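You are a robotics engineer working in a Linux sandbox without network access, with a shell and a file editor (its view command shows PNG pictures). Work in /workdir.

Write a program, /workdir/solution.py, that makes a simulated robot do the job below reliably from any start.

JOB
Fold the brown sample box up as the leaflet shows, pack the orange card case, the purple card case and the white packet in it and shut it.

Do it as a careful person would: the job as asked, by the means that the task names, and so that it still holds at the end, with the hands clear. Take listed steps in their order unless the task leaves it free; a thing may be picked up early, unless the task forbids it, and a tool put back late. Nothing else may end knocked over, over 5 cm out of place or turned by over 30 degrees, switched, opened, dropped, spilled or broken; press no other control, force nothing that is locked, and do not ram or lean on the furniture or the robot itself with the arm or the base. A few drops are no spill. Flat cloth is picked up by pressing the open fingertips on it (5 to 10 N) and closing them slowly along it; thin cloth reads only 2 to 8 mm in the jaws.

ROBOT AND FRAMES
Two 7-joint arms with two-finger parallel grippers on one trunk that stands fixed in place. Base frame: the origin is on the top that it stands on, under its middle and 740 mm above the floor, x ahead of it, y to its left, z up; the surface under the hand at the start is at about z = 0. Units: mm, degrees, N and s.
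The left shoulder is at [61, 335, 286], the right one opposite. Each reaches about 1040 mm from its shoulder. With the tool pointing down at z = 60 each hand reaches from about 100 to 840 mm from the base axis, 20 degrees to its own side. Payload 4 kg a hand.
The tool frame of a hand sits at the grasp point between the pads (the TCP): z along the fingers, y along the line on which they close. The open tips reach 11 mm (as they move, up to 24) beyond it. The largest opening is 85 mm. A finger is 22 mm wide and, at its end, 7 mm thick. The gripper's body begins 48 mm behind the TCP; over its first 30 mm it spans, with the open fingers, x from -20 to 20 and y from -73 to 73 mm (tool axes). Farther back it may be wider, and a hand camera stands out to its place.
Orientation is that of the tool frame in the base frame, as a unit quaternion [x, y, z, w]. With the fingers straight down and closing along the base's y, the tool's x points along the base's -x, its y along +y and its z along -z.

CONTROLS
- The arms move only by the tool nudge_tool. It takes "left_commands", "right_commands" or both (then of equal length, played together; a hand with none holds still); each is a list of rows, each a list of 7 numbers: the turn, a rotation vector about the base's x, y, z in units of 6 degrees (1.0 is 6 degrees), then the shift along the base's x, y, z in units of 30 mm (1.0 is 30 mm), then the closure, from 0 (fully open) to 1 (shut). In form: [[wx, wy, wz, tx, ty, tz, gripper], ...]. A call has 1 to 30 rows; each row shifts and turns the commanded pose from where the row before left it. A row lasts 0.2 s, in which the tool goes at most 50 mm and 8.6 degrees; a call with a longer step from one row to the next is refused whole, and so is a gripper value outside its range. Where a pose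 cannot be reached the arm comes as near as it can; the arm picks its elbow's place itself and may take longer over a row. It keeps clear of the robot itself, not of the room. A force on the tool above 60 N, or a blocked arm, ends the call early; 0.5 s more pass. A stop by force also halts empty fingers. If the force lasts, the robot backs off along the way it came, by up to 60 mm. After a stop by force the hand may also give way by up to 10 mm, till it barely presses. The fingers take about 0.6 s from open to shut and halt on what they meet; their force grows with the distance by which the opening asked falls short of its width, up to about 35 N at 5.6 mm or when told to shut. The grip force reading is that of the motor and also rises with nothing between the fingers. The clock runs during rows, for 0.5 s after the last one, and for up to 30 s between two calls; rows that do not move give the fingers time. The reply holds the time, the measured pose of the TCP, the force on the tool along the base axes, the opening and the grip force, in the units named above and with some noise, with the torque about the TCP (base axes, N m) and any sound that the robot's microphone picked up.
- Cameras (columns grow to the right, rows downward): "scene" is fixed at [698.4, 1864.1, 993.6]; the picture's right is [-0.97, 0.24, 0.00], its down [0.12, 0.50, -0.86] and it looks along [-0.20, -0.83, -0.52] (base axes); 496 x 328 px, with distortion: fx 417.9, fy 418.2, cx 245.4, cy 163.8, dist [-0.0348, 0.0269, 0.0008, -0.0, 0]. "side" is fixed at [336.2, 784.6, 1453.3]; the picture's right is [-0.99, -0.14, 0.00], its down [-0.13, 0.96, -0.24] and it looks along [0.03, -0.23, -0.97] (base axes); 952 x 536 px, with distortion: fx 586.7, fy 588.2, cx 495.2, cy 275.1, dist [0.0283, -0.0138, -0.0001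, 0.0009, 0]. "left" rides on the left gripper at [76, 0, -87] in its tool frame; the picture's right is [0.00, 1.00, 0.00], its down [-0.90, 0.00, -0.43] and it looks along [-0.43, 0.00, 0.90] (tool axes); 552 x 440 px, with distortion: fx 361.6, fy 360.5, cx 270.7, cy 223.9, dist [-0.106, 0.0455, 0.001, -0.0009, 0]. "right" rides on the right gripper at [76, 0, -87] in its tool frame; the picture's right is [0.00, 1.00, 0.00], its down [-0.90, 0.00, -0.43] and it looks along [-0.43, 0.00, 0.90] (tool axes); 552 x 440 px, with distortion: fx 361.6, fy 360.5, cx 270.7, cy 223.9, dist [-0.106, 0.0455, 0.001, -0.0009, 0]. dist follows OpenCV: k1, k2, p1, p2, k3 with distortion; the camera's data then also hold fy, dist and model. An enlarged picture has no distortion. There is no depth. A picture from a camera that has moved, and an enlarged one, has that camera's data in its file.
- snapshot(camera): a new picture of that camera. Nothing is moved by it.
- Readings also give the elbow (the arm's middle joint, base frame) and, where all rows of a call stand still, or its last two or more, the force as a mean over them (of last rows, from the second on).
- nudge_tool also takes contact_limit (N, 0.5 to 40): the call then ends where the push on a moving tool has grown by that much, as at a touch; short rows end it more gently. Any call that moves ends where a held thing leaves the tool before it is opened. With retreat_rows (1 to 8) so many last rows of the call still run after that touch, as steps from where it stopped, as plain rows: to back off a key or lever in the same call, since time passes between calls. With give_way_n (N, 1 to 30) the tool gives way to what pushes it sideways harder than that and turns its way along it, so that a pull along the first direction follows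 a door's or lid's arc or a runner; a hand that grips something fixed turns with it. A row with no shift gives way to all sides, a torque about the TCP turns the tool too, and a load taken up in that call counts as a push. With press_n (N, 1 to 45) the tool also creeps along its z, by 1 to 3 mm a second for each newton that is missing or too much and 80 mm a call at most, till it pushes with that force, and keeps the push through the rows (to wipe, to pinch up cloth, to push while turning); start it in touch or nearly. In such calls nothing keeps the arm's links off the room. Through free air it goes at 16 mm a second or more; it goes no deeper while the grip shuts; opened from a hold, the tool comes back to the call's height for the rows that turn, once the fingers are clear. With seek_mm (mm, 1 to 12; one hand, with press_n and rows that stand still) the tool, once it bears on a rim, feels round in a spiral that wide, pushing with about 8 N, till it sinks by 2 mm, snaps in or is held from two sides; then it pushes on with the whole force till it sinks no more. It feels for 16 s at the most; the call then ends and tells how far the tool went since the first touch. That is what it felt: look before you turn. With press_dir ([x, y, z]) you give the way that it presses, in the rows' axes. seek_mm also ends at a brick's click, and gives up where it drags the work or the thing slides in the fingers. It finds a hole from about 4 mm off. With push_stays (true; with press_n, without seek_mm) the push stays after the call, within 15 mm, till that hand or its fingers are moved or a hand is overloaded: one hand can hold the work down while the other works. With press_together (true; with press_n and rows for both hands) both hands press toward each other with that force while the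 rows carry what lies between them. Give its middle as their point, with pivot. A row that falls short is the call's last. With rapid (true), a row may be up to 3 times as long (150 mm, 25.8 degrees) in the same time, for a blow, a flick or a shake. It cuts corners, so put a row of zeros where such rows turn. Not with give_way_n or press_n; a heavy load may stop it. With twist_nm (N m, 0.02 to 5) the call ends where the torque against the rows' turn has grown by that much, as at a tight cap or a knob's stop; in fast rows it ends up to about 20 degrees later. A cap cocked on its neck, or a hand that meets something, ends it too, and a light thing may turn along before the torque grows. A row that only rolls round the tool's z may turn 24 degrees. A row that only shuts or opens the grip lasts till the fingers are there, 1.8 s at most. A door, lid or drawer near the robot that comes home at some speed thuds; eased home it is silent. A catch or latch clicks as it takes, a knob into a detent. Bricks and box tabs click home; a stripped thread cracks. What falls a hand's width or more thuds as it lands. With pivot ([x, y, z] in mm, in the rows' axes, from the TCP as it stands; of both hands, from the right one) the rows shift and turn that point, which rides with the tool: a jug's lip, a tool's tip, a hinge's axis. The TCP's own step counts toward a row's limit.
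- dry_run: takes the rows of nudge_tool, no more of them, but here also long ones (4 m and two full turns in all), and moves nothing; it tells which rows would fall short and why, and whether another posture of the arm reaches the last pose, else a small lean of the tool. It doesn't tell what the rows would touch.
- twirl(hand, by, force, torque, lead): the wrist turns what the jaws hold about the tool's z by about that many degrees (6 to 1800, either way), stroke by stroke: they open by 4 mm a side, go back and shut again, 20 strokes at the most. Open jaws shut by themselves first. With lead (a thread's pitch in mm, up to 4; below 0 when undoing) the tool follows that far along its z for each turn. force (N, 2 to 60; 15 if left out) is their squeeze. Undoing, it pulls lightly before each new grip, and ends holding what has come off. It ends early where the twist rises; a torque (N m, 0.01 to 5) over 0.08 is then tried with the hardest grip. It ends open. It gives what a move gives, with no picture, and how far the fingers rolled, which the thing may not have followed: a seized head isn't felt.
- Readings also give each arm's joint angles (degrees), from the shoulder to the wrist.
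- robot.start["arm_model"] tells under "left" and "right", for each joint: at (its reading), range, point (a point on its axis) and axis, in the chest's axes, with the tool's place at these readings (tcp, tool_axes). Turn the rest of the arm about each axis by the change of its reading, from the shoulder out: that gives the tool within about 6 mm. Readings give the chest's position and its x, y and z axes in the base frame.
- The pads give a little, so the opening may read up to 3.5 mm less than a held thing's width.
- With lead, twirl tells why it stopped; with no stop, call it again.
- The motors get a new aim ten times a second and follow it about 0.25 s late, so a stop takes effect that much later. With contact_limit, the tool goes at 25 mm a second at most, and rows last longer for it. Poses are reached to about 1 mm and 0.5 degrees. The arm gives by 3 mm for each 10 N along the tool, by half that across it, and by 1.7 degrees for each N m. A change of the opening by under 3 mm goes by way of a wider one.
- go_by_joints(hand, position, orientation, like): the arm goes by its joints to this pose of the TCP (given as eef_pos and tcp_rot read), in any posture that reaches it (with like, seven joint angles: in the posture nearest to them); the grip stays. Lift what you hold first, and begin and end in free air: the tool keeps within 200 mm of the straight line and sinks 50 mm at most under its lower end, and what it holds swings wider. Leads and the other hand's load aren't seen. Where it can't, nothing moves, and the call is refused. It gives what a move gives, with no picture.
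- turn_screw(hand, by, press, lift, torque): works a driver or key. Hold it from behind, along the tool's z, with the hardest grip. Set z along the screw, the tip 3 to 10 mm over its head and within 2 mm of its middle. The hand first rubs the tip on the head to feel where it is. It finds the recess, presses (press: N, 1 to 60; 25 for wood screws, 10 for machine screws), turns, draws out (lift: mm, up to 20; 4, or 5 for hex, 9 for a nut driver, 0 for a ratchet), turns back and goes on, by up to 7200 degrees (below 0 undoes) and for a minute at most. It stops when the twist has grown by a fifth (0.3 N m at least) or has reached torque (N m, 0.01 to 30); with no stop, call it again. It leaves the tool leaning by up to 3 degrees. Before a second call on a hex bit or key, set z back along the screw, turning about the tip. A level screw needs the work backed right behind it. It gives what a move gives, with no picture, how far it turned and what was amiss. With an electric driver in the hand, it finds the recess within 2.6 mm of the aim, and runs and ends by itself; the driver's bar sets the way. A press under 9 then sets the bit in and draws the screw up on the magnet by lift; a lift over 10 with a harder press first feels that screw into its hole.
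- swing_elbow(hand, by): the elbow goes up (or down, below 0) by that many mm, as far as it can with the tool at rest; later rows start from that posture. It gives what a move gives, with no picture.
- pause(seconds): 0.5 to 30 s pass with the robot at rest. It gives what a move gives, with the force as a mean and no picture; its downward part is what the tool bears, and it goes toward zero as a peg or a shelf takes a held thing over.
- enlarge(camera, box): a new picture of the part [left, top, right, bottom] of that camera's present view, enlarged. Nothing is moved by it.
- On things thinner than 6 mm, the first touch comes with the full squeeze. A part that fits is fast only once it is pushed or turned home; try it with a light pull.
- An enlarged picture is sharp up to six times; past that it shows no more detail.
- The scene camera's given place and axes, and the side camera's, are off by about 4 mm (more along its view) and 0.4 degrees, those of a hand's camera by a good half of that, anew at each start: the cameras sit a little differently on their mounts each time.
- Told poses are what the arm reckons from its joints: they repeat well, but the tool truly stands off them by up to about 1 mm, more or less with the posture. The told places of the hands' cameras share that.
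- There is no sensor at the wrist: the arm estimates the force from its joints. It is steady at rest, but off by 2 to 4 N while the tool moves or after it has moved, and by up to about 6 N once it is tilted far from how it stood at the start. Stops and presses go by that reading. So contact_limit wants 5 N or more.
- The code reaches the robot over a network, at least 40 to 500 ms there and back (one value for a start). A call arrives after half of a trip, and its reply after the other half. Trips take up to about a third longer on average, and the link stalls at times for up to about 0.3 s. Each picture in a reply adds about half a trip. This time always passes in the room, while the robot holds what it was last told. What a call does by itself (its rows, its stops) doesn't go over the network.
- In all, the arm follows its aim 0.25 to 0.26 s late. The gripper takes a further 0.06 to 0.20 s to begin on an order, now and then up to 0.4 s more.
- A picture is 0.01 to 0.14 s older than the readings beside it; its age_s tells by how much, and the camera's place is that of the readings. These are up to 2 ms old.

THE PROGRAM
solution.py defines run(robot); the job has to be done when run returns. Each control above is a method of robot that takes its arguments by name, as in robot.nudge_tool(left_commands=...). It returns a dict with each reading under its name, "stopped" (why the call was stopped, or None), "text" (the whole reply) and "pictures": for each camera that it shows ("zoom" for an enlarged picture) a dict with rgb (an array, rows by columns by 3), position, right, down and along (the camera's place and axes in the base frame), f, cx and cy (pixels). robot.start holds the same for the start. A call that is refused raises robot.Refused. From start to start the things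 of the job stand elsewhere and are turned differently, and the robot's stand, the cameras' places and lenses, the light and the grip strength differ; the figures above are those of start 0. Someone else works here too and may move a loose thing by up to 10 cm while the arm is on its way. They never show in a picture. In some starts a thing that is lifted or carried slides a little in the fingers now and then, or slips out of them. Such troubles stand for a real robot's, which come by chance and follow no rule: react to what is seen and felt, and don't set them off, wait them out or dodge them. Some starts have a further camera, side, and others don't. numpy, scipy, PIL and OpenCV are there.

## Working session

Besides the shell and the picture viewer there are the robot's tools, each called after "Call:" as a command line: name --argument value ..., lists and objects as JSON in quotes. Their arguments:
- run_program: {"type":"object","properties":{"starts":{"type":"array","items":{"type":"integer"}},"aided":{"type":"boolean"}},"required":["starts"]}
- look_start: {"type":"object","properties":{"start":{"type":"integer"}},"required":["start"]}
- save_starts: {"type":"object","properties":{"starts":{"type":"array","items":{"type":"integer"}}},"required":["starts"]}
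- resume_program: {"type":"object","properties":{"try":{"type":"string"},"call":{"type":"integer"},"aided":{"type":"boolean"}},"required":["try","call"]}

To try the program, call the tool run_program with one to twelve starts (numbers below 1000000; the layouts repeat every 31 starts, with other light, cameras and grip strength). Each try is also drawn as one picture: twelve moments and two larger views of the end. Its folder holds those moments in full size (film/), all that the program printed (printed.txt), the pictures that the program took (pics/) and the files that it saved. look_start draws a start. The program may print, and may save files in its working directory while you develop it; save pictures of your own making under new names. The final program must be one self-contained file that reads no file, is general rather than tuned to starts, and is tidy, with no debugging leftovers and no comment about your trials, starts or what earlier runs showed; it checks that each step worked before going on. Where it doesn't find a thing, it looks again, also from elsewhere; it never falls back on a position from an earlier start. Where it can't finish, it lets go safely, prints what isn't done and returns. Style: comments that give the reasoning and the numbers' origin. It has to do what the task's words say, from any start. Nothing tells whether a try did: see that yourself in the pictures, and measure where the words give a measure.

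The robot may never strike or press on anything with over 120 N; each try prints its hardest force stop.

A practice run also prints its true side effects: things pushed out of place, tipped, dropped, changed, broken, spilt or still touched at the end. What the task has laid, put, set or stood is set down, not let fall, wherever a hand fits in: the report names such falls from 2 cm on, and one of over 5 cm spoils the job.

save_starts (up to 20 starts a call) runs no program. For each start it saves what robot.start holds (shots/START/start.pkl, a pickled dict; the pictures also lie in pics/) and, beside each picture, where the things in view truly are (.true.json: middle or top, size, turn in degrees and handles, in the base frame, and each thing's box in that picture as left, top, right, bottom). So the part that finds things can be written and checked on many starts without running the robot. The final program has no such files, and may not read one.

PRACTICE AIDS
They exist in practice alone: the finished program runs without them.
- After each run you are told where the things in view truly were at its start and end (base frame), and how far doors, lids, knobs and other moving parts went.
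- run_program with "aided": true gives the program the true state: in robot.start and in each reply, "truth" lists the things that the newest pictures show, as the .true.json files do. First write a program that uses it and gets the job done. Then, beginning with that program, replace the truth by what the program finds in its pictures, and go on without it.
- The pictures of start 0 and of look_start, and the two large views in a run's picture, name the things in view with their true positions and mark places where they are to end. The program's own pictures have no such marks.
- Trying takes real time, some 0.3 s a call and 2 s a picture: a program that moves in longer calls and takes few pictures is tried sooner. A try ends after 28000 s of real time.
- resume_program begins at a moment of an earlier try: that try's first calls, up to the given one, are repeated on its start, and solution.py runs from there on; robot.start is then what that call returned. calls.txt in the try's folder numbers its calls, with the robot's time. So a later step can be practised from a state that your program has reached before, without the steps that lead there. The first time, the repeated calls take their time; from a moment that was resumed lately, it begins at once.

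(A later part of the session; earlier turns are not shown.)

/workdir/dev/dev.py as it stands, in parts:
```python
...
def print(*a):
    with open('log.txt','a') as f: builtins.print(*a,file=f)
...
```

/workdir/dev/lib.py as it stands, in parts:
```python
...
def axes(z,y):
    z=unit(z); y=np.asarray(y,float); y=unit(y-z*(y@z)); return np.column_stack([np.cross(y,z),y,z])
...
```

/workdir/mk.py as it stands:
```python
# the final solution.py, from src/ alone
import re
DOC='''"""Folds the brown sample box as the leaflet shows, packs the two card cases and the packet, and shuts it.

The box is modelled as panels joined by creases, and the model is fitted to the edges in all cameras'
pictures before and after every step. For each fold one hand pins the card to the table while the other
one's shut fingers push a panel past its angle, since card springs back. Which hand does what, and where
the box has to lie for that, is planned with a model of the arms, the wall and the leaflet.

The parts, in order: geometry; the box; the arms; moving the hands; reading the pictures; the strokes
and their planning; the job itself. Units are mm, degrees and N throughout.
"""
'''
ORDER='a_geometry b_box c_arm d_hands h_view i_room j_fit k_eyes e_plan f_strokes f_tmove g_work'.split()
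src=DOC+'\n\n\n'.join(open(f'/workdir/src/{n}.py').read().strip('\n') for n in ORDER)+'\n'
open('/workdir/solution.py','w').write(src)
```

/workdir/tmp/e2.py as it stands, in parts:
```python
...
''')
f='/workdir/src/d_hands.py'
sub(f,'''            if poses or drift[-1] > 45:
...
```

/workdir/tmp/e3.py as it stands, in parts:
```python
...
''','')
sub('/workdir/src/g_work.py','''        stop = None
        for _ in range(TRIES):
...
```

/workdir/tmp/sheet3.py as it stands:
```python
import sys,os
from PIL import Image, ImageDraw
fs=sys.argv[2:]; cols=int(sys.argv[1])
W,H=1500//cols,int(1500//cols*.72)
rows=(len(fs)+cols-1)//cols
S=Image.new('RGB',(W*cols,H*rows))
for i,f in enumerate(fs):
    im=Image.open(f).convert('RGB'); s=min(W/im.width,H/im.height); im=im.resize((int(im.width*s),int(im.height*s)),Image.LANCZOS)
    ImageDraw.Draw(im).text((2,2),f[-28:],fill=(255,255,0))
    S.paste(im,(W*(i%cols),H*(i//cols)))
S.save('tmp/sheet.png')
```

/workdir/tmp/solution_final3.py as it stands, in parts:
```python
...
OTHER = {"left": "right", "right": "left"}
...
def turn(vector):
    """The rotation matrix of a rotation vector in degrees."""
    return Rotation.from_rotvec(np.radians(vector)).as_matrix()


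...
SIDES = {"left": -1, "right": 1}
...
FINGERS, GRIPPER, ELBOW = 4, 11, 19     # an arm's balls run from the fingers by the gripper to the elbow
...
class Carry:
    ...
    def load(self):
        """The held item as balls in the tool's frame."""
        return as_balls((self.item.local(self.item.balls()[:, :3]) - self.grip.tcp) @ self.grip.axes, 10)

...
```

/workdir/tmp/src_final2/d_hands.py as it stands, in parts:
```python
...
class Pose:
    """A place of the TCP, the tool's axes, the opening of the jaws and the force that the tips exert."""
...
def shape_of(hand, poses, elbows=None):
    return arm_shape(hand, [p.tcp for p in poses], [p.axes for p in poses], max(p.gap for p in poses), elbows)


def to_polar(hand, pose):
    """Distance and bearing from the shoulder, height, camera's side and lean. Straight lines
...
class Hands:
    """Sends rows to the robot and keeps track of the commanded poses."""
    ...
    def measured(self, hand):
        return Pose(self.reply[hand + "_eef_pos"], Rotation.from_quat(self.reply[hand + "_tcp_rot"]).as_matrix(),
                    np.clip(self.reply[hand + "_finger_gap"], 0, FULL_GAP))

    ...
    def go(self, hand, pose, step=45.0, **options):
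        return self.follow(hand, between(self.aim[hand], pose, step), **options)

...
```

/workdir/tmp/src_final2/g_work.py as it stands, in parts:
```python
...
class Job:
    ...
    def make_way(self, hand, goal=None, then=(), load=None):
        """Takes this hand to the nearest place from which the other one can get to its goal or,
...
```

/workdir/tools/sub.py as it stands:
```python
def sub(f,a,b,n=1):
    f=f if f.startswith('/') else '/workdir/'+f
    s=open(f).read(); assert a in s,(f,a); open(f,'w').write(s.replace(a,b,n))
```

```bash
cd /workdir; grep -n "    def way_to" -A112 solution.py; for s in 398 377; do tail -42 runs/108_start$s/calls.txt | awk '{printf "%s:%.0f:%s ", $1,$2,substr($4,1,5)}'; echo; done; python3 tmp/sheet3.py 3 $(ls runs/108_start398/film/*.png | sort | tail -3) $(ls runs/108_start377/film/*.png | sort | tail -3)
```

```text
2135:    def way_to(self, hand, goal, then=(), other=None, load=None):
2136-        """A route to the goal, or None. The other arm must also be clear of the poses that follow `then`."""
2137-        other = self.hands.shape(OTHER[hand]) if other is None else other
2138-        shapes = shape_of(hand, [goal, *then])[0]
2139-        if gaps(shapes, other).min() < LEAST_APART or self.room.gaps(shapes[:1])[0] < -10:
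2140-            return None
2141-        return route(hand, self.hands.aim[hand], goal, self.room, self.cloud(), other, load)
2142-
2143-    def travel(self, hand, goal, then=(), load=None):
2144-        """Takes a hand to the goal, after the other one has made way if need be."""
2145-        for _ in range(TRIES):
2146-            way = self.way_to(hand, goal, then, load=load)
2147-            if way is None and self.make_way(OTHER[hand], goal, then, load):
2148-                way = self.way_to(hand, goal, then, load=load)
2149-            if way is None:
2150-                # Where the arms cross, this hand may itself be what keeps the other one from leaving.
2151-                if load is None and self.make_way(hand):
2152-                    continue
2153-                break
2154-            stop = self.hands.traverse(hand, way, self.room)
2155-            if not stop or load is not None and "left the tool" in stop:
2156-                return
2157-            # The robot wants more room between its arms than was reckoned.
2158-            self.make_way(OTHER[hand])
2159-            self.hands.call("swing_elbow", hand=hand, by=250)
2160-        raise Trouble(f"no clear way for the {hand} hand")
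2161-
2162-    def make_way(self, hand, goal=None, then=(), load=None):
2163-        """Takes this hand to the nearest place from which the other one can get to its goal or,
2164-        without a goal, far away from the other arm. Returns whether it could."""
2165-        if self.held and self.held[0] == hand:
2166-            self.let_go()
2167-        mover, now = OTHER[hand], to_polar(hand, self.hands.aim[hand])
2168-        places = np.array([(radius, SIDES[hand] * inward, height, roll, 0, 0) for radius in (260, 330, 430, 530) for inward in range(-120, 76, 15)
2169-                           for height in (150, 280, 400) for roll in (-60, 0, 60)], float)
2170-        tcp, axes = from_polar(hand, places)
2171-        balls, slack = arm_shape(hand, tcp, axes)
2172-        apart = gaps(balls, np.vstack([self.hands.shape(mover), *(shape_of(mover, [goal, *then])[0] if goal else ())]))
2173-        free = np.min([slack, self.room.gaps(balls), apart + 15, gaps(balls[:, :GRIPPER], self.cloud())], axis=0) > 25
2174-        cost = polar_rows(now, places) - np.minimum(apart, 200) / 30 - np.minimum(apart, 65 if goal else 250) / 4
2175-        nearest = sorted(np.flatnonzero(free), key=lambda i: cost[i])
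2176-        for i in nearest[:8] + nearest[8::len(nearest) // 12 + 1]:
2177-            if not goal or self.way_to(mover, goal, then, balls[i], load):
2178-                way = self.way_to(hand, Pose(tcp[i], axes[i], self.hands.aim[hand].gap))
2179-                if way and not self.hands.traverse(hand, way, self.room):
2180-                    return True
2181-        return False
2182-
2183-    def above(self, touch):
2184-        """Where a hand waits before it pins the box. A lid that stands off the table comes down on an arc."""
2185-        if self.box.local(touch.tip)[1] > HALF_Y and self.box.folds["back wall"] > 6:
2186-            return touch.shifted(self.box.axes @ (0, -12, HOVER + 10))
2187-        return touch.lifted_to(HOVER)
2188-
2189-    def holds(self, hand, touch):
2190-        """Whether this hand pins the box about there already."""
2191-        return bool(self.held and self.held[0] == hand and np.linalg.norm(self.held[1].tcp - touch.tcp) < 8
2192-                    and np.linalg.norm(turn_vector(self.held[1].axes @ touch.axes.T)) < 12)
2193-
2194-    def pin(self, hand, touch, push):
2195-        """Presses the box to the table with the shut fingers, and sets the force right by its reading."""
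2196-        hands = self.hands
2197-        if self.holds(hand, touch):
2198-            touch = self.held[1]
2199-            stop = hands.go(hand, touch.pushing(push), 5)
2200-        else:
2201-            self.held = hand, touch
2202-            stop = hands.follow(hand, linked([(hands.aim[hand], 0), (self.above(touch), 25), (touch.shifted(6 * Z), 25),
2203-                                              (touch.pushing(push * Z / 2), 6), (touch.pushing(push), 6)])[1:])
2204-        excess = hands.force(hand) + push
2205-        if not stop and np.linalg.norm(excess) > 6:
2206-            stop = hands.go(hand, touch.pushing(push + np.clip(0.8 * excess, -12, 12)), 5)
2207-        if stop:
2208-            self.let_go()
2209-
2210-    def let_go(self):
2211-        if self.held:
2212-            hand, touch = self.held
2213-            self.held = None
2214-            self.hands.follow(hand, linked([(self.hands.aim[hand], 0), (touch.shifted(4 * Z), 6), (self.above(touch), 25)])[1:])
2215-
2216-    def prepare(self, step):
2217-        """Gets both hands ready for the stroke that a step makes of the folds: one pins the box, the other
2218-        waits at the start of its path. The box is looked at just before it is pinned, since it may
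2219-        have been moved meanwhile, and again once it is fast. A panel that had caught may have come free by then."""
2220-        for _ in range(2 * TRIES):
2221-            stroke = step(self.box.folds)
2222-            self.settle(stroke)
2223-            planned, plan = self.box, stroke.share(self.box, self.room, self.held)
2224-            if plan.worker is None:
2225-                raise Trouble(f"no room to fold the {stroke.name}")
2226-            holder, touch = OTHER[plan.worker], plan.hold.placed(planned)
2227-            keys = [pose.placed(planned) for pose in key_poses(plan.legs[0])]
2228-            hands = shape_of(plan.worker, keys + [touch])[0][:, :GRIPPER]
2229-            blocking = [item for item in self.loose() if gaps(hands, item.balls()).min() < 12 or in_the_way(item, [planned], 6)]
2230-            if blocking:
2231-                if not self.clear_away(blocking[0].name, [planned]):
2232-                    raise Trouble(f"the {blocking[0].name} could not be set aside")
2233-                continue
2234-            if not self.holds(holder, touch):
2235-                self.let_go()
2236-                self.travel(holder, self.above(touch), [touch])
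2237-            self.travel(plan.worker, keys[0])
2238-            if not self.held:
2239-                if np.linalg.norm(self.hands.aim[holder].tcp - self.above(touch).tcp) > 5:
2240-                    self.travel(holder, self.above(touch), [touch])
2241-                self.look()
2242-                if moved(planned, self.box) > 15:
2243-                    continue
2244-                touch = plan.hold.placed(self.box)
2245-            self.pin(holder, touch, self.box.axes @ stroke.push)
2246-            self.look()
2247-            if self.held and moved(planned, self.box) < 25 and all(abs(self.box.folds[name] - stroke.folds[name]) < 15 for name in stroke.leaves):
95:100:swing 96:101:nudge 97:102:swing 98:102:nudge 99:103:swing 100:104:nudge 101:105:swing 102:106:nudge 103:107:swing 104:108:nudge 105:109:swing 106:110:nudge 107:110:swing 108:111:nudge 109:112:swing 110:113:nudge 111:113:enlar 112:114:snaps 113:114:snaps 114:114:enlar 115:119:nudge 116:120:swing 117:121:swing 118:122:nudge 119:123:nudge 120:124:swing 121:125:swing 122:126:nudge 123:127:nudge 124:128:swing 125:129:swing 126:130:nudge 127:131:nudge 128:132:swing 129:133:swing 130:134:nudge 131:135:nudge 132:136:swing 133:137:nudge 134:138:swing 135:139:nudge 136:140:swing 
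298:544:swing 299:545:nudge 300:546:swing 301:548:nudge 302:549:swing 303:550:nudge 304:552:swing 305:553:nudge 306:555:swing 307:556:nudge 308:557:swing 309:558:nudge 310:560:swing 311:561:nudge 312:562:swing 313:563:enlar 314:563:snaps 315:564:snaps 316:564:enlar 317:567:nudge 318:569:swing 319:574:nudge 320:577:nudge 321:583:nudge 322:585:swing 323:586:swing 324:587:swing 325:588:nudge 326:590:nudge 327:591:swing 328:592:swing 329:593:nudge 330:595:nudge 331:596:swing 332:597:swing 333:598:nudge 334:599:nudge 335:601:swing 336:602:nudge 337:603:swing 338:604:nudge 339:606:swing 
```

View /workdir/tmp/sheet.png

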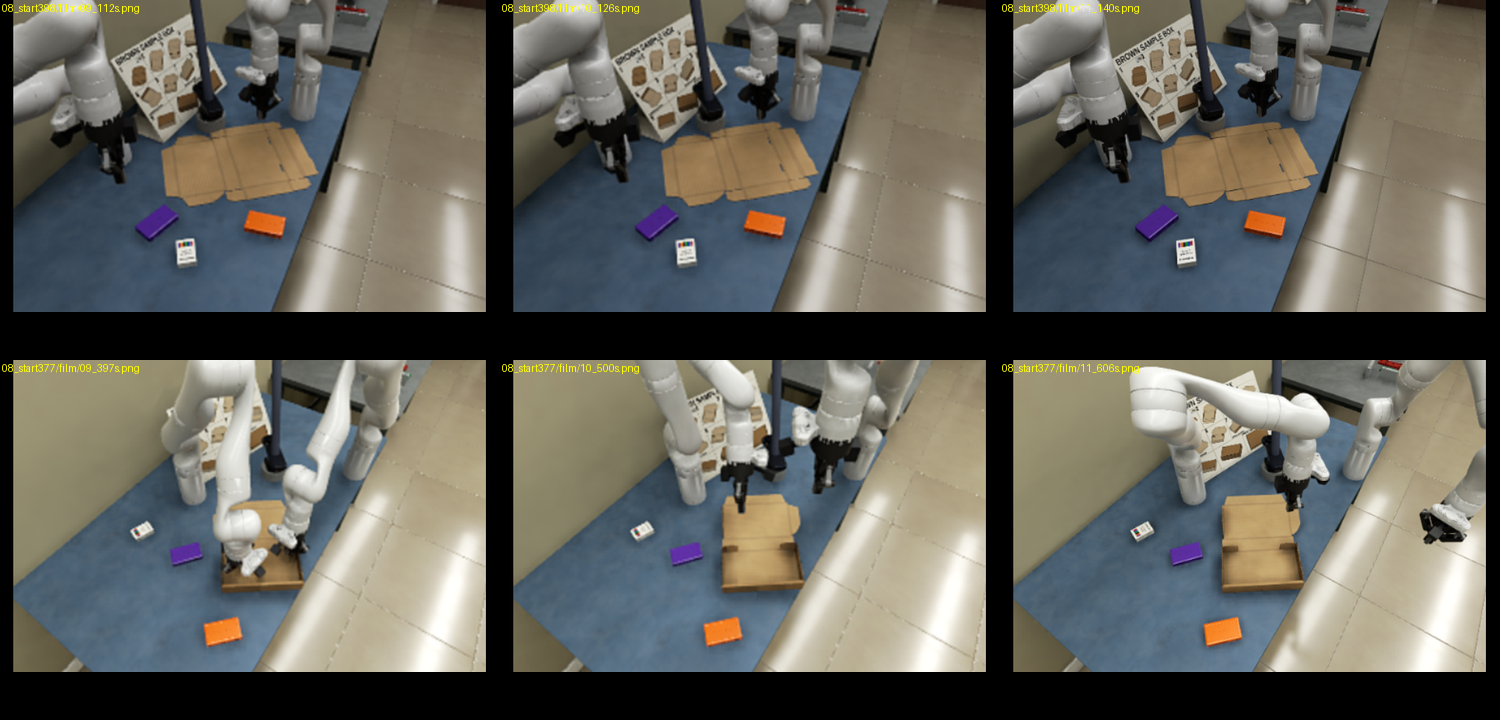

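```bash
cd /workdir && grep -n "    def prepare" -A48 solution.py; grep -n "    def traverse" -B2 -A40 solution.py; grep -n "    def survey" -A30 solution.py
```

```text
2216:    def prepare(self, step):
2217-        """Gets both hands ready for the stroke that a step makes of the folds: one pins the box, the other
2218-        waits at the start of its path. The box is looked at just before it is pinned, since it may
2219-        have been moved meanwhile, and again once it is fast. A panel that had caught may have come free by then."""
2220-        for _ in range(2 * TRIES):
2221-            stroke = step(self.box.folds)
2222-            self.settle(stroke)
2223-            planned, plan = self.box, stroke.share(self.box, self.room, self.held)
2224-            if plan.worker is None:
2225-                raise Trouble(f"no room to fold the {stroke.name}")
2226-            holder, touch = OTHER[plan.worker], plan.hold.placed(planned)
2227-            keys = [pose.placed(planned) for pose in key_poses(plan.legs[0])]
2228-            hands = shape_of(plan.worker, keys + [touch])[0][:, :GRIPPER]
2229-            blocking = [item for item in self.loose() if gaps(hands, item.balls()).min() < 12 or in_the_way(item, [planned], 6)]
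2230-            if blocking:
2231-                if not self.clear_away(blocking[0].name, [planned]):
2232-                    raise Trouble(f"the {blocking[0].name} could not be set aside")
2233-                continue
2234-            if not self.holds(holder, touch):
2235-                self.let_go()
2236-                self.travel(holder, self.above(touch), [touch])
2237-            self.travel(plan.worker, keys[0])
2238-            if not self.held:
2239-                if np.linalg.norm(self.hands.aim[holder].tcp - self.above(touch).tcp) > 5:
2240-                    self.travel(holder, self.above(touch), [touch])
2241-                self.look()
2242-                if moved(planned, self.box) > 15:
2243-                    continue
2244-                touch = plan.hold.placed(self.box)
2245-            self.pin(holder, touch, self.box.axes @ stroke.push)
2246-            self.look()
2247-            if self.held and moved(planned, self.box) < 25 and all(abs(self.box.folds[name] - stroke.folds[name]) < 15 for name in stroke.leaves):
2248-                return stroke, plan
2249-        raise Trouble(f"the box would not stay put for the {stroke.name}")
2250-
2251-    def perform(self, step, higher=0.0):
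2252-        """Does a step's stroke, as far as it will go, and returns it."""
2253-        stroke, plan = self.prepare(step)
2254-        box = Frame(*self.box.origin[:2], self.box.yaw, higher)
2255-        for hand, leg in zip(itertools.cycle((plan.worker, OTHER[plan.worker])), plan.legs):
2256-            if hand != plan.worker:
2257-                self.held = None
2258-            if self.hands.follow(hand, [pose.placed(box) for pose in leg]):
2259-                self.back_off(hand)
2260-                break
2261-        return stroke
2262-
2263-    def back_off(self, hand):
2264-        """After a stop: the hand goes up along its fingers, and the hold, which a stop ends, is given up."""
648-        return self.follow(hand, between(self.aim[hand], pose, step), **options)
649-
650:    def traverse(self, hand, poses, room):
651-        """Follows a route through free air. Routes are planned with the elbow at its highest, so it
652-        is swung back up wherever it would drift far, or toward the room or the other arm."""
653-        other, swung = self.shape(OTHER[hand]), False
654-        while poses:
655-            postures = self.chains[hand].rehearse(self.reply[hand + "_joint angles"], [self.aim[hand], *poses])[1:]
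656-            elbows = np.array([points[3] for points, _ in postures])
657-            planned, _ = shape_of(hand, poses)
658-            real, _ = shape_of(hand, poses, elbows)
659-            drift = np.linalg.norm(elbows - planned[:, ELBOW, :3], axis=1)
660-            free = [np.minimum(room.gaps(balls), gaps(balls, other)) for balls in (real, planned)]
661-            risky = np.flatnonzero((drift > 150) | (free[0] < np.minimum(free[1] - 8, 25)))
662-            count = max(int(swung), risky[0] - 1) if len(risky) else len(poses)
663-            part, poses = poses[:count], poses[count:]
664-            stop = self.follow(hand, part + part[-1:])
665-            if stop:
666-                return stop
667-            if poses or np.linalg.norm(self.reply[hand + "_elbow"] - planned[-1, ELBOW, :3]) > 45:
668-                self.call("swing_elbow", hand=hand, by=250)
669-                swung = True
670-            # At rest in free air the reading is the truth; later rows are steps from it.
671-            self.aim[hand] = self.measured(hand).opened(self.aim[hand].gap)
672-        return None
673-
674-
675-# ---------------------------------------------------------------- pictures
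676-
677-BOX = Box.name
678-USUAL_TABLE = np.array([-0.4, 0.02, 4.4])
679-
680-
681-def log_colours(rgb):
682-    """Warmth, green and light. Logarithms turn the lighting and a camera's colour cast into offsets."""
683-    red, green, blue = np.moveaxis(np.log(rgb + 3), -1, 0)
684-    return np.stack([red - blue, green - (red + blue) / 2, (red + green + blue) / 3])
685-
686-
687-def table_colour(picture):
688-    """The blue table's colour in a picture, which gives the camera's offsets."""
689-    colours = log_colours(cv2.GaussianBlur(np.asarray(picture["rgb"], np.float32)[..., :3], (0, 0), 0.7))
690-    table = (colours[0] < -0.15) & (np.abs(colours[1] - 0.02) < 0.08) & (colours[2] > 3.4)
2064:    def survey(self):
2065-        """Finds the room and the things in the first pictures, or else from elsewhere."""
2066-        views = [self.eyes.view(camera, picture) for camera, picture in self.eyes.whole.items()]
2067-        missing = self.see(views, [ROOM, BOX, *SIZES], anywhere=True)
2068-        self.limber()
2069-        self.look_around(missing, [{}], HANDS)
2070-        self.look()
2071-
2072-    def look(self, *outcomes, carried=None):
2073-        """Brings the box and the items up to date. `outcomes` are the folds that a stroke may have left.
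2074-        `carried` is a hand and the item in it. Returns the views."""
2075-        outcomes = outcomes or [{}]
2076-        busy = [pair[0] for pair in (self.held, carried) if pair]
2077-        self.load = [carried[1].corners(4)] if carried else []
2078-        views = self.eyes.take(self.cloud()[:, :3])
2079-        missing = self.see(views, [BOX, *self.items], outcomes)
2080-        if missing:
2081-            missing = self.see(self.eyes.take(), missing, outcomes, anywhere=True)
2082-        self.look_around(missing, outcomes, [hand for hand in HANDS if hand not in busy])
2083-        return views
2084-
2085-    def see(self, views, names, outcomes=({},), anywhere=False):
2086-        """Finds what is named in the views; returns the names of what is not found."""
2087-        missing = []
2088-        if ROOM in names:
2089-            self.room, sure = find_room([view for view in views if view.camera not in HANDS])
2090-            missing += [ROOM] * (not sure)
2091-        views = [view.without(self.room.screens + self.load) for view in views]
2092-        if BOX in names:
2093-            box = self.eyes.find_box(views, [self.standing(folds) for folds in outcomes], outcomes[0], self.items.values(), anywhere and self.room)
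2094-            if box:
```

```bash
cd /workdir; grep -n "    def limber" -A32 solution.py; grep -n "    def follow" -A42 solution.py; head -60 runs/108_start398/calls.txt | awk '{printf "%s:%.0f:%s ", $1,$2,substr($4,1,5)}'
```

```text
2128:    def limber(self):
2129-        """Shuts the jaws and rolls each wrist toward the middle of its range, on the spot."""
2130-        for hand in HANDS:
2131-            now = to_polar(hand, self.hands.aim[hand])
2132-            rolled = np.array([*now[:3], np.clip(now[3], -60, 60), *now[4:]])
2133-            self.hands.follow(hand, [Pose(*pose) for pose in zip(*from_polar(hand, np.linspace(now, rolled, 16)))])
2134-
2135-    def way_to(self, hand, goal, then=(), other=None, load=None):
2136-        """A route to the goal, or None. The other arm must also be clear of the poses that follow `then`."""
2137-        other = self.hands.shape(OTHER[hand]) if other is None else other
2138-        shapes = shape_of(hand, [goal, *then])[0]
2139-        if gaps(shapes, other).min() < LEAST_APART or self.room.gaps(shapes[:1])[0] < -10:
2140-            return None
2141-        return route(hand, self.hands.aim[hand], goal, self.room, self.cloud(), other, load)
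2142-
2143-    def travel(self, hand, goal, then=(), load=None):
2144-        """Takes a hand to the goal, after the other one has made way if need be."""
2145-        for _ in range(TRIES):
2146-            way = self.way_to(hand, goal, then, load=load)
2147-            if way is None and self.make_way(OTHER[hand], goal, then, load):
2148-                way = self.way_to(hand, goal, then, load=load)
2149-            if way is None:
2150-                # Where the arms cross, this hand may itself be what keeps the other one from leaving.
2151-                if load is None and self.make_way(hand):
2152-                    continue
2153-                break
2154-            stop = self.hands.traverse(hand, way, self.room)
2155-            if not stop or load is not None and "left the tool" in stop:
2156-                return
2157-            # The robot wants more room between its arms than was reckoned.
2158-            self.make_way(OTHER[hand])
2159-            self.hands.call("swing_elbow", hand=hand, by=250)
2160-        raise Trouble(f"no clear way for the {hand} hand")
620:    def follow(self, hand, poses, **options):
621-        """Goes through the poses, a row for each, more where they lie far apart.
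622-        Returns None, or the reason why the hand stopped or fell short."""
623-        leads = [NO_PUSH] * len(poses)
624-        if any(pose.push.any() for pose in poses):
625-            postures = self.chains[hand].rehearse(self.reply[hand + "_joint angles"], [self.aim[hand], *poses])[1:]
626-            leads = list(map(yielding, postures, poses))
627-        path = [self.aim[hand].shifted(self.lead[hand])]
628-        for pose, lead in zip(poses, leads):
629-            path += between(path[-1], pose.shifted(lead), 49.0, 8.5)
630-        for first in range(0, len(path) - 1, 30):
631-            part = path[first:first + 31]
632-            rows = [[*map(float, turn_vector(b.axes @ a.axes.T) / 6), *map(float, (b.tcp - a.tcp) / 30),
633-                     float(np.clip(1 - b.gap / FULL_GAP, 0, 1))] for a, b in zip(part, part[1:])]
634-            reply = self.call("nudge_tool", **{hand + "_commands": rows}, **options)
635-            if reply["stopped"] or "out of reach" in reply["text"]:
636-                self.aim[hand] = part[-1]
637-                self.resume(hand)
638-                return reply["stopped"] or "out of reach"
639-        if poses:
640-            self.aim[hand], self.lead[hand] = poses[-1], leads[-1]
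641-        return None
642-
643-    def resume(self, hand):
644-        """After a stop the robot takes the measured pose as the commanded one."""
645-        self.aim[hand], self.lead[hand] = self.measured(hand).opened(self.aim[hand].gap), NO_PUSH
646-
647-    def go(self, hand, pose, step=45.0, **options):
648-        return self.follow(hand, between(self.aim[hand], pose, step), **options)
649-
650-    def traverse(self, hand, poses, room):
651-        """Follows a route through free air. Routes are planned with the elbow at its highest, so it
652-        is swung back up wherever it would drift far, or toward the room or the other arm."""
653-        other, swung = self.shape(OTHER[hand]), False
654-        while poses:
655-            postures = self.chains[hand].rehearse(self.reply[hand + "_joint angles"], [self.aim[hand], *poses])[1:]
656-            elbows = np.array([points[3] for points, _ in postures])
657-            planned, _ = shape_of(hand, poses)
658-            real, _ = shape_of(hand, poses, elbows)
659-            drift = np.linalg.norm(elbows - planned[:, ELBOW, :3], axis=1)
660-            free = [np.minimum(room.gaps(balls), gaps(balls, other)) for balls in (real, planned)]
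661-            risky = np.flatnonzero((drift > 150) | (free[0] < np.minimum(free[1] - 8, 25)))
662-            count = max(int(swung), risky[0] - 1) if len(risky) else len(poses)
1:7:nudge 2:10:nudge 3:10:enlar 4:11:snaps 5:11:snaps 6:11:enlar 7:18:nudge 8:19:swing 9:20:swing 10:21:nudge 11:23:nudge 12:24:swing 13:25:swing 14:25:nudge 15:26:nudge 16:27:swing 17:28:swing 18:29:nudge 19:30:nudge 20:31:swing 21:32:swing 22:33:nudge 23:34:nudge 24:35:swing 25:36:nudge 26:37:swing 27:38:nudge 28:39:swing 29:40:nudge 30:41:swing 31:42:nudge 32:43:swing 33:44:nudge 34:45:swing 35:45:nudge 36:46:swing 37:47:nudge 38:48:swing 39:49:nudge 40:50:swing 41:51:nudge 42:52:swing 43:53:nudge 44:54:swing 45:54:nudge 46:55:swing 47:56:nudge 48:57:swing 49:58:nudge 50:59:swing 51:60:nudge 52:61:swing 53:62:nudge 54:62:swing 55:63:nudge 56:64:swing 57:65:nudge 58:66:swing 59:67:nudge 60:68:swing 
```

```bash
cd /workdir && cat > solution.py <<'P'
def run(robot):
    print(robot.start["text"][:1500])
P
```

```text
(no output)
```

Call:
resume_program --try "108_start398" --call 10

```text
start 398: the program ran to its end; ended at 21 s after 0 calls; force stops 0; side effects: none; picture: runs/109_start398/film.png
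truly, at the start (base frame, mm): brown sample box middle [218.0, 77.0, 2.0], turned 172.0 degrees; orange card case middle [474.0, -4.0, 9.0], turned -36.0 degrees; brown sample box inside top [218.0, 75.0, 3.0], turned 172.0 degrees; purple card case middle [364.0, -264.0, 9.0], turned -152.0 degrees; white packet middle [483.0, -217.0, 10.0], turned -101.0 degrees; brown sample box left front ear middle [374.0, 152.0, 2.0], turned to -0.0 degrees (shut 90.0, open 0.0); brown sample box left side middle [361.0, 56.0, 2.0], turned to 0.0 degrees (shut 90.0, open 0.0); brown sample box left back ear middle [347.0, -36.0, 2.0], turned to 0.0 degrees (shut 90.0, open 0.0); brown sample box front wall middle [231.0, 170.0, 2.0], turned to -0.0 degrees (shut 90.0, open 0.0); brown sample box wall top middle [235.0, 196.0, 2.0], turned to -0.0 degrees (shut 90.0, open 0.0); brown sample box left lid wing middle [324.0, -127.0, 2.0], turned to 0.0 degrees (shut 90.0, open 0.0); brown sample box inner wall middle [239.0, 221.0, 2.0], turned to -0.0 degrees (shut 90.0, open 0.0); brown sample box back wall middle [204.0, -16.0, 2.0], turned to -0.0 degrees (shut 90.0, open 0.0); brown sample box lid flap middle [179.0, -188.0, 2.0], turned to 0.0 degrees (shut 90.0, open 0.0)
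truly, at the end (base frame, mm): brown sample box middle [218.0, 77.0, 2.0], turned 172.0 degrees; orange card case middle [474.0, -4.0, 9.0], turned -36.0 degrees; brown sample box inside top [218.0, 75.0, 3.0], turned 172.0 degrees; purple card case middle [364.0, -264.0, 9.0], turned -152.0 degrees; white packet middle [483.0, -217.0, 10.0], turned -101.0 degrees; brown sample box right side middle [75.0, 98.0, 2.0], turned to 0.0 degrees (shut 90.0, open 0.0); brown sample box back wall middle [204.0, -16.0, 2.0], turned to -0.0 degrees (shut 90.0, open 0.0); brown sample box front wall middle [231.0, 170.0, 2.0], turned to -0.0 degrees (shut 90.0, open 0.0); brown sample box right back ear middle [62.0, 5.0, 2.0], turned to 0.0 degrees (shut 90.0, open 0.0); brown sample box right front ear middle [89.0, 194.0, 2.0], turned to -0.0 degrees (shut 90.0, open 0.0); brown sample box wall top middle [235.0, 196.0, 2.0], turned to -0.0 degrees (shut 90.0, open 0.0); brown sample box inner wall middle [239.0, 221.0, 2.0], turned to -0.0 degrees (shut 90.0, open 0.0); brown sample box lid middle [191.0, -104.0, 2.0], turned to -0.0 degrees (shut 90.0, open 0.0); brown sample box right lid wing middle [58.0, -88.0, 2.0], turned to 0.0 degrees (shut 90.0, open 0.0); brown sample box left side middle [361.0, 56.0, 2.0], turned to 0.0 degrees (shut 90.0, open 0.0); brown sample box left back ear middle [347.0, -36.0, 2.0], turned to 0.0 degrees (shut 90.0, open 0.0)
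truly, parts that move: brown sample box left front ear turns from 90 (shut) to 0 (open) degrees: -0 at the start, -0 to -0 on the way, -0 at the end; brown sample box left side turns from 90 (shut) to 0 (open) degrees: 0 at the start, 0 to 0 on the way, 0 at the end; brown sample box left back ear turns from 90 (shut) to 0 (open) degrees: 0 at the start, 0 to 0 on the way, 0 at the end; brown sample box front wall turns from 90 (shut) to 0 (open) degrees: -0 at the start, -0 to -0 on the way, -0 at the end; brown sample box wall top turns from 90 (shut) to 0 (open) degrees: -0 at the start, -0 to -0 on the way, -0 at the end; brown sample box left lid wing turns from 90 (shut) to 0 (open) degrees: 0 at the start, 0 to 0 on the way, 0 at the end; brown sample box inner wall turns from 90 (shut) to 0 (open) degrees: -0 at the start, -0 to -0 on the way, -0 at the end; brown sample box back wall turns from 90 (shut) to 0 (open) degrees: -0 at the start, -0 to -0 on the way, -0 at the end
clock: 21.3
left_eef_pos: [162.1, 79.1, 98.0]
left_tcp_rot: [0.885, -0.449, -0.039, -0.117]
left_wrist_force: [-0.2, 0.9, -0.3]
left_ft_torque: [-0.13, -0.26, -0.15]
left_finger_gap: 0.0
left_gripper_force: 26.9
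left_joint angles: [61.6, 26.1, -16.5, 123.8, 17.3, 45.8, -37.3]
left_elbow: [152.0, 171.0, 665.2]
right_eef_pos: [472.9, -341.8, 277.4]
right_tcp_rot: [-0.495, 0.869, -0.004, 0.002]
right_wrist_force: [0.4, 0.6, -0.2]
right_ft_torque: [-0.13, 0.11, -0.08]
right_finger_gap: 0.0
right_gripper_force: 25.7
right_joint angles: [-39.4, 69.6, -120.3, 92.2, 66.2, 117.4, 175.2]
right_elbow: [353.9, -591.1, 438.2]
right hand out of reach, approached as far as the arm can: row 1 (row 1: joint 6, 7 at its end (1 is at the shoulder); short by 15.0 mm and 8.0 degrees)
right joints allow a turn about the tool's z of: [360.0, 0.0]
chest position: [-0.1, 0.2, 285.9]
chest axes: [[1.0, 0.0, 0.0], [0.0, 1.0, 0.0], [0.0, 0.0, 1.0]]
```

```bash
cd /workdir && cp tmp/solution_final3.py solution.py; grep -n "^def route" -A40 solution.py | head -60
```

```text
561:def route(hand, start, goal, room, cloud, other, load=None):
562-    """Poses that lead to the goal clear of the room, of the `other` arm's balls and of those in
563-    `cloud`, or None. `load` are the balls of a held thing in the tool's frame."""
564-    gap = max(start.gap, goal.gap)
565-    a, b = to_polar(hand, start), to_polar(hand, goal)
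566-
567-    def freedom(polar):
568-        tcp, axes = from_polar(hand, polar)
569-        balls, slack = arm_shape(hand, tcp, axes, gap)
570-        if load is not None:
571-            held = placed_balls(load, tcp, axes)
572-            slack = np.min([slack, gaps(held, cloud), room.floor_gaps(held).min(axis=1) + np.maximum(tcp[:, 2] - 300, 0) - 20], axis=0)
573-        return np.min([slack + 10, room.gaps(balls), gaps(balls, other), gaps(balls[:, :GRIPPER], cloud)], axis=0)
574-
575-    # A hand that stands close to something must be able to leave, and to arrive.
576-    leaving, arriving = freedom([a, b]) - 3
577-
578-    def clear(corners):
579-        polar = polar_line(corners)
580-        return np.all(freedom(polar) >= np.minimum(15, np.minimum(leaving + 1.5 * polar_rows(polar, a), arriving + 1.5 * polar_rows(polar, b))))
581-
582-    def raised(polar, height):
583-        return np.array([*polar[:2], max(polar[2], height), *polar[3:]])
584-
585-    ways = [[a, raised(a, height), raised(b, height), b] for height in (0, 60, 95, 130, 190, 260, 340, 420)]
586-    corners = next(filter(clear, ways), None) or detour(a, b, clear)
587-    return corners and [Pose(tcp, axes, goal.gap) for tcp, axes in zip(*from_polar(hand, polar_line(corners)))]
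588-
589-
590-class Hands:
591-    """Sends rows to the robot and keeps track of the commanded poses."""
592-
593-    def __init__(self, robot):
594-        self.robot = robot
595-        self.reply = robot.start
596-        self.aim = {hand: self.measured(hand) for hand in HANDS}
597-        self.lead = dict.fromkeys(HANDS, NO_PUSH)       # how far beyond its aim a pushing hand is sent
598-        self.clicks = 0
599-        self.chains = {hand: Chain(robot.start["arm_model"][hand], np.array(robot.start["chest position"])) for hand in HANDS}
600-
601-    def measured(self, hand):
```

```bash
cd /workdir && python3 - <<'P'
import sys,pickle,glob,numpy as np; sys.path.insert(0,'tools')
from sub import sub
S=pickle.load(open('runs/107_start358/start.pkl','rb'))
for h in('left','right'):
    m=S['arm_model'][h]; print({k:(v if k!='joints' else v[-1]) for k,v in m.items()} if isinstance(m,dict) else m)
sub('src/g_work.py','''            # The robot wants more room between its arms than was reckoned.
            self.make_way(OTHER[hand])
            self.hands.call("swing_elbow", hand=hand, by=250)
''','''            # The robot wants more room between its arms than was reckoned, or the wrist is at its end.
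            self.make_way(OTHER[hand])
            if load is None:
                self.hands.unwind(hand)
            self.hands.call("swing_elbow", hand=hand, by=250)
''')
sub('src/d_hands.py','''    def traverse(self, hand, poses, room):''','''    def unwind(self, hand):
        """With the elbow low, the wrist's roll can run into its end at 175 degrees, which in turn keeps
        the elbow from rising. Rolling back on the spot frees both; three goes cover the elbow's whole arc."""
        for _ in range(3):
            roll, pose = self.reply[hand + "_joint angles"][6], self.aim[hand]
            if abs(roll) < 165:
                return
            self.go(hand, Pose(pose.tcp, turn(-math.copysign(50, roll) * pose.axes[:, 2]) @ pose.axes, pose.gap))
            self.call("swing_elbow", hand=hand, by=250)

    def traverse(self, hand, poses, room):''')
P
python3 mk.py && cp solution.py tmp/solution_final4.py && cat >> solution.py <<'P'
def run(robot):
    H=Hands(robot); c=H.call
    def call(name,**k):
        r=c(name,**k); print(name,r['right_joint angles'],r['right_elbow'],'out of reach' in r['text']); return r
    H.call=call
    H.unwind('right'); H.call("swing_elbow", hand='right', by=250)
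    print(to_polar('right',H.measured('right')))
P
```

```text
{'at': [28.4, 42.39, -16.85, 49.09, 11.25, 89.77, 138.92], 'range': [[-175.0, 175.0], [-126.0, 126.0], [-175.0, 175.0], [2.0, 145.0], [-175.0, 175.0], [-117.0, 117.0], [-175.0, 175.0]], 'point': [[60.0, 330.0, -128.3], [62.6, 334.7, 0.0], [190.4, 272.9, 155.4], [311.0, 200.7, 312.0], [464.1, 59.1, 312.5], [543.9, -10.6, 312.1], [543.7, -10.8, 144.6]], 'axis': [[0.0, 0.0, -1.0], [0.4756, 0.8797, 0.0], [0.593, -0.3206, 0.7386], [0.6435, 0.7401, -0.1954], [0.7541, -0.6567, -0.0039], [0.6567, 0.7541, -0.0003], [-0.0001, -0.0003, -1.0]], 'slides': [False, False, False, False, False, False, False], 'tcp': [543.7, -10.8, 2.6], 'tool_axes': [[-1.0, -0.0006, 0.0001], [-0.0006, 1.0, -0.0003], [-0.0001, -0.0003, -1.0]]}
{'at': [28.64, 15.67, 62.18, 90.3, -13.94, 82.38, -145.49], 'range': [[-175.0, 175.0], [-126.0, 126.0], [-175.0, 175.0], [2.0, 145.0], [-175.0, 175.0], [-117.0, 117.0], [-175.0, 175.0]], 'point': [[60.0, -330.0, -128.3], [62.6, -334.7, 0.0], [115.5, -313.1, 202.6], [168.7, -280.6, 403.6], [342.3, -392.5, 374.8], [429.0, -451.8, 360.9], [429.3, -451.8, 193.4]], 'axis': [[0.0, 0.0, 1.0], [-0.4792, 0.8777, 0.0], [-0.2371, -0.1294, -0.9628], [0.5237, 0.8177, -0.2389], [-0.817, 0.5616, 0.1311], [0.5665, 0.8241, -0.0001], [-0.0012, 0.001, 1.0]], 'slides': [False, False, False, False, False, False, False], 'tcp': [429.4, -452.0, 51.4], 'tool_axes': [[-1.0, -0.0001, -0.0012], [-0.0001, 1.0, -0.001], [0.0012, -0.001, -1.0]]}
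```

Call:
resume_program --try "108_start398" --call 10

```text
start 398: the program ran to its end; ended at 28 s after 7 calls; force stops 0; side effects: none; picture: runs/110_start398/film.png
truly, at the start (base frame, mm): brown sample box middle [218.0, 77.0, 2.0], turned 172.0 degrees; orange card case middle [474.0, -4.0, 9.0], turned -36.0 degrees; brown sample box inside top [218.0, 75.0, 3.0], turned 172.0 degrees; purple card case middle [364.0, -264.0, 9.0], turned -152.0 degrees; white packet middle [483.0, -217.0, 10.0], turned -101.0 degrees; brown sample box left front ear middle [374.0, 152.0, 2.0], turned to -0.0 degrees (shut 90.0, open 0.0); brown sample box left side middle [361.0, 56.0, 2.0], turned to 0.0 degrees (shut 90.0, open 0.0); brown sample box left back ear middle [347.0, -36.0, 2.0], turned to 0.0 degrees (shut 90.0, open 0.0); brown sample box front wall middle [231.0, 170.0, 2.0], turned to -0.0 degrees (shut 90.0, open 0.0); brown sample box wall top middle [235.0, 196.0, 2.0], turned to -0.0 degrees (shut 90.0, open 0.0); brown sample box left lid wing middle [324.0, -127.0, 2.0], turned to 0.0 degrees (shut 90.0, open 0.0); brown sample box inner wall middle [239.0, 221.0, 2.0], turned to -0.0 degrees (shut 90.0, open 0.0); brown sample box back wall middle [204.0, -16.0, 2.0], turned to -0.0 degrees (shut 90.0, open 0.0); brown sample box lid flap middle [179.0, -188.0, 2.0], turned to 0.0 degrees (shut 90.0, open 0.0)
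truly, at the end (base frame, mm): brown sample box middle [218.0, 77.0, 2.0], turned 172.0 degrees; orange card case middle [474.0, -4.0, 9.0], turned -36.0 degrees; brown sample box inside top [218.0, 75.0, 3.0], turned 172.0 degrees; purple card case middle [364.0, -264.0, 9.0], turned -152.0 degrees; white packet middle [483.0, -217.0, 10.0], turned -101.0 degrees; brown sample box right side middle [75.0, 98.0, 2.0], turned to 0.0 degrees (shut 90.0, open 0.0); brown sample box back wall middle [204.0, -16.0, 2.0], turned to -0.0 degrees (shut 90.0, open 0.0); brown sample box front wall middle [231.0, 170.0, 2.0], turned to -0.0 degrees (shut 90.0, open 0.0); brown sample box right back ear middle [62.0, 5.0, 2.0], turned to 0.0 degrees (shut 90.0, open 0.0); brown sample box right front ear middle [89.0, 194.0, 2.0], turned to -0.0 degrees (shut 90.0, open 0.0); brown sample box wall top middle [235.0, 196.0, 2.0], turned to -0.0 degrees (shut 90.0, open 0.0); brown sample box inner wall middle [239.0, 221.0, 2.0], turned to -0.0 degrees (shut 90.0, open 0.0); brown sample box lid middle [191.0, -104.0, 2.0], turned to -0.0 degrees (shut 90.0, open 0.0); brown sample box right lid wing middle [58.0, -88.0, 2.0], turned to 0.0 degrees (shut 90.0, open 0.0); brown sample box left side middle [361.0, 56.0, 2.0], turned to 0.0 degrees (shut 90.0, open 0.0); brown sample box left back ear middle [347.0, -36.0, 2.0], turned to 0.0 degrees (shut 90.0, open 0.0)
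truly, parts that move: brown sample box left front ear turns from 90 (shut) to 0 (open) degrees: -0 at the start, -0 to -0 on the way, -0 at the end; brown sample box left side turns from 90 (shut) to 0 (open) degrees: 0 at the start, 0 to 0 on the way, 0 at the end; brown sample box left back ear turns from 90 (shut) to 0 (open) degrees: 0 at the start, 0 to 0 on the way, 0 at the end; brown sample box front wall turns from 90 (shut) to 0 (open) degrees: -0 at the start, -0 to -0 on the way, -0 at the end; brown sample box wall top turns from 90 (shut) to 0 (open) degrees: -0 at the start, -0 to -0 on the way, -0 at the end; brown sample box left lid wing turns from 90 (shut) to 0 (open) degrees: 0 at the start, 0 to 0 on the way, 0 at the end; brown sample box inner wall turns from 90 (shut) to 0 (open) degrees: -0 at the start, -0 to -0 on the way, -0 at the end; brown sample box back wall turns from 90 (shut) to 0 (open) degrees: -0 at the start, -0 to -0 on the way, -0 at the end
nudge_tool [-39.4, 69.6, -120.3, 92.2, 66.2, 117.4, 175.2] [353.9, -591.1, 438.2] True
swing_elbow [-39.4, 69.6, -120.3, 92.2, 66.2, 117.4, 175.2] [353.9, -591.1, 438.2] True
nudge_tool [-39.3, 69.7, -120.2, 92.5, 66.2, 117.3, 175.4] [353.9, -589.9, 437.1] True
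swing_elbow [-39.3, 69.7, -120.3, 92.5, 66.2, 117.3, 175.4] [353.9, -589.9, 437.1] True
nudge_tool [-39.3, 69.7, -120.3, 92.6, 66.1, 117.2, 175.2] [353.9, -589.9, 437.1] True
swing_elbow [-39.3, 69.7, -120.3, 92.6, 66.1, 117.2, 175.2] [353.9, -589.9, 437.1] True
swing_elbow [-39.3, 69.7, -120.3, 92.6, 66.1, 117.2, 175.2] [353.9, -589.9, 437.1] True
[ 4.11516707e+02 -1.36459035e+00  2.76200000e+02 -1.18790436e+02
 -4.27128949e-01  2.82844103e-01]
```

```bash
cd /workdir && cp tmp/solution_final4.py solution.py
```

```text
(no output)
```

```bash
cd /workdir && python3 - <<'P'
import sys; sys.path.insert(0,'tools')
from sub import sub
sub('src/d_hands.py','''            self.go(hand, Pose(pose.tcp, turn(-math.copysign(50, roll) * pose.axes[:, 2]) @ pose.axes, pose.gap))
''','''            back = SIDES[hand] * math.copysign(50, roll)        # the right wrist counts against the tool's z
            self.go(hand, Pose(pose.tcp, turn(back * pose.axes[:, 2]) @ pose.axes, pose.gap))
''')
P
python3 mk.py && cp solution.py tmp/solution_final4.py && cat >> solution.py <<'P'
def run(robot):
    H=Hands(robot); c=H.call
    def call(name,**k):
        r=c(name,**k); print(name,r['right_joint angles'],r['right_elbow'],'out of reach' in r['text']); return r
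    H.call=call
    H.unwind('right'); H.call("swing_elbow", hand='right', by=250)
    print(to_polar('right',H.measured('right')), shape_of('right',[H.measured('right')])[0][0,ELBOW])
P
```

```text
(no output)
```

Call:
resume_program --try "108_start398" --call 10

```text
start 398: the program ran to its end; ended at 31 s after 5 calls; force stops 0; side effects: none; picture: runs/111_start398/film.png
truly, at the start (base frame, mm): brown sample box middle [218.0, 77.0, 2.0], turned 172.0 degrees; orange card case middle [474.0, -4.0, 9.0], turned -36.0 degrees; brown sample box inside top [218.0, 75.0, 3.0], turned 172.0 degrees; purple card case middle [364.0, -264.0, 9.0], turned -152.0 degrees; white packet middle [483.0, -217.0, 10.0], turned -101.0 degrees; brown sample box left front ear middle [374.0, 152.0, 2.0], turned to -0.0 degrees (shut 90.0, open 0.0); brown sample box left side middle [361.0, 56.0, 2.0], turned to 0.0 degrees (shut 90.0, open 0.0); brown sample box left back ear middle [347.0, -36.0, 2.0], turned to 0.0 degrees (shut 90.0, open 0.0); brown sample box front wall middle [231.0, 170.0, 2.0], turned to -0.0 degrees (shut 90.0, open 0.0); brown sample box wall top middle [235.0, 196.0, 2.0], turned to -0.0 degrees (shut 90.0, open 0.0); brown sample box left lid wing middle [324.0, -127.0, 2.0], turned to 0.0 degrees (shut 90.0, open 0.0); brown sample box inner wall middle [239.0, 221.0, 2.0], turned to -0.0 degrees (shut 90.0, open 0.0); brown sample box back wall middle [204.0, -16.0, 2.0], turned to -0.0 degrees (shut 90.0, open 0.0); brown sample box lid flap middle [179.0, -188.0, 2.0], turned to 0.0 degrees (shut 90.0, open 0.0)
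truly, at the end (base frame, mm): brown sample box middle [218.0, 77.0, 2.0], turned 172.0 degrees; orange card case middle [474.0, -4.0, 9.0], turned -36.0 degrees; brown sample box inside top [218.0, 75.0, 3.0], turned 172.0 degrees; purple card case middle [364.0, -264.0, 9.0], turned -152.0 degrees; white packet middle [483.0, -217.0, 10.0], turned -101.0 degrees; brown sample box right side middle [75.0, 98.0, 2.0], turned to 0.0 degrees (shut 90.0, open 0.0); brown sample box back wall middle [204.0, -16.0, 2.0], turned to -0.0 degrees (shut 90.0, open 0.0); brown sample box front wall middle [231.0, 170.0, 2.0], turned to -0.0 degrees (shut 90.0, open 0.0); brown sample box right back ear middle [62.0, 5.0, 2.0], turned to 0.0 degrees (shut 90.0, open 0.0); brown sample box right front ear middle [89.0, 194.0, 2.0], turned to -0.0 degrees (shut 90.0, open 0.0); brown sample box wall top middle [235.0, 196.0, 2.0], turned to -0.0 degrees (shut 90.0, open 0.0); brown sample box inner wall middle [239.0, 221.0, 2.0], turned to -0.0 degrees (shut 90.0, open 0.0); brown sample box lid middle [191.0, -104.0, 2.0], turned to -0.0 degrees (shut 90.0, open 0.0); brown sample box right lid wing middle [58.0, -88.0, 2.0], turned to 0.0 degrees (shut 90.0, open 0.0); brown sample box left side middle [361.0, 56.0, 2.0], turned to 0.0 degrees (shut 90.0, open 0.0); brown sample box left back ear middle [347.0, -36.0, 2.0], turned to 0.0 degrees (shut 90.0, open 0.0)
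truly, parts that move: brown sample box left front ear turns from 90 (shut) to 0 (open) degrees: -0 at the start, -0 to -0 on the way, -0 at the end; brown sample box left side turns from 90 (shut) to 0 (open) degrees: 0 at the start, 0 to 0 on the way, 0 at the end; brown sample box left back ear turns from 90 (shut) to 0 (open) degrees: 0 at the start, 0 to 0 on the way, 0 at the end; brown sample box front wall turns from 90 (shut) to 0 (open) degrees: -0 at the start, -0 to -0 on the way, -0 at the end; brown sample box wall top turns from 90 (shut) to 0 (open) degrees: -0 at the start, -0 to -0 on the way, -0 at the end; brown sample box left lid wing turns from 90 (shut) to 0 (open) degrees: 0 at the start, 0 to 0 on the way, 0 at the end; brown sample box inner wall turns from 90 (shut) to 0 (open) degrees: -0 at the start, -0 to -0 on the way, -0 at the end; brown sample box back wall turns from 90 (shut) to 0 (open) degrees: -0 at the start, -0 to -0 on the way, -0 at the end
nudge_tool [-46.9, 54.8, -102.4, 92.0, 54.5, 98.8, 137.3] [282.8, -587.0, 533.0] False
swing_elbow [-35.4, 22.2, -47.6, 92.4, 17.3, 72.5, 174.1] [182.1, -425.0, 677.0] True
nudge_tool [-27.8, 19.5, -35.9, 92.6, 12.3, 71.4, 128.8] [177.9, -400.1, 684.0] False
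swing_elbow [-13.4, 16.6, -15.7, 93.2, 5.1, 70.3, 136.1] [174.0, -363.0, 688.9] True
swing_elbow [-13.5, 16.6, -15.7, 93.2, 5.1, 70.3, 136.0] [174.0, -362.9, 690.1] True
[ 4.13565533e+02 -1.62114591e+00  2.77200000e+02  1.41018646e+02
 -4.97540951e-01  3.06223109e-01] [ 174.20957489 -332.79352404  690.99507309   60.        ]
```

```bash
cd /workdir && cp tmp/solution_final4.py solution.py; python3 -m py_compile solution.py; diff tmp/solution_final3.py solution.py
```

```text
649a650,660
>     def unwind(self, hand):
>         """With the elbow low, the wrist's roll can run into its end at 175 degrees, which in turn keeps
>         the elbow from rising. Rolling back on the spot frees both; three goes cover the elbow's whole arc."""
>         for _ in range(3):
>             roll, pose = self.reply[hand + "_joint angles"][6], self.aim[hand]
>             if abs(roll) < 165:
>                 return
>             back = SIDES[hand] * math.copysign(50, roll)        # the right wrist counts against the tool's z
>             self.go(hand, Pose(pose.tcp, turn(back * pose.axes[:, 2]) @ pose.axes, pose.gap))
>             self.call("swing_elbow", hand=hand, by=250)
> 
2157c2168
<             # The robot wants more room between its arms than was reckoned.
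---
>             # The robot wants more room between its arms than was reckoned, or the wrist is at its end.
2158a2170,2171
>             if load is None:
>                 self.hands.unwind(hand)
```

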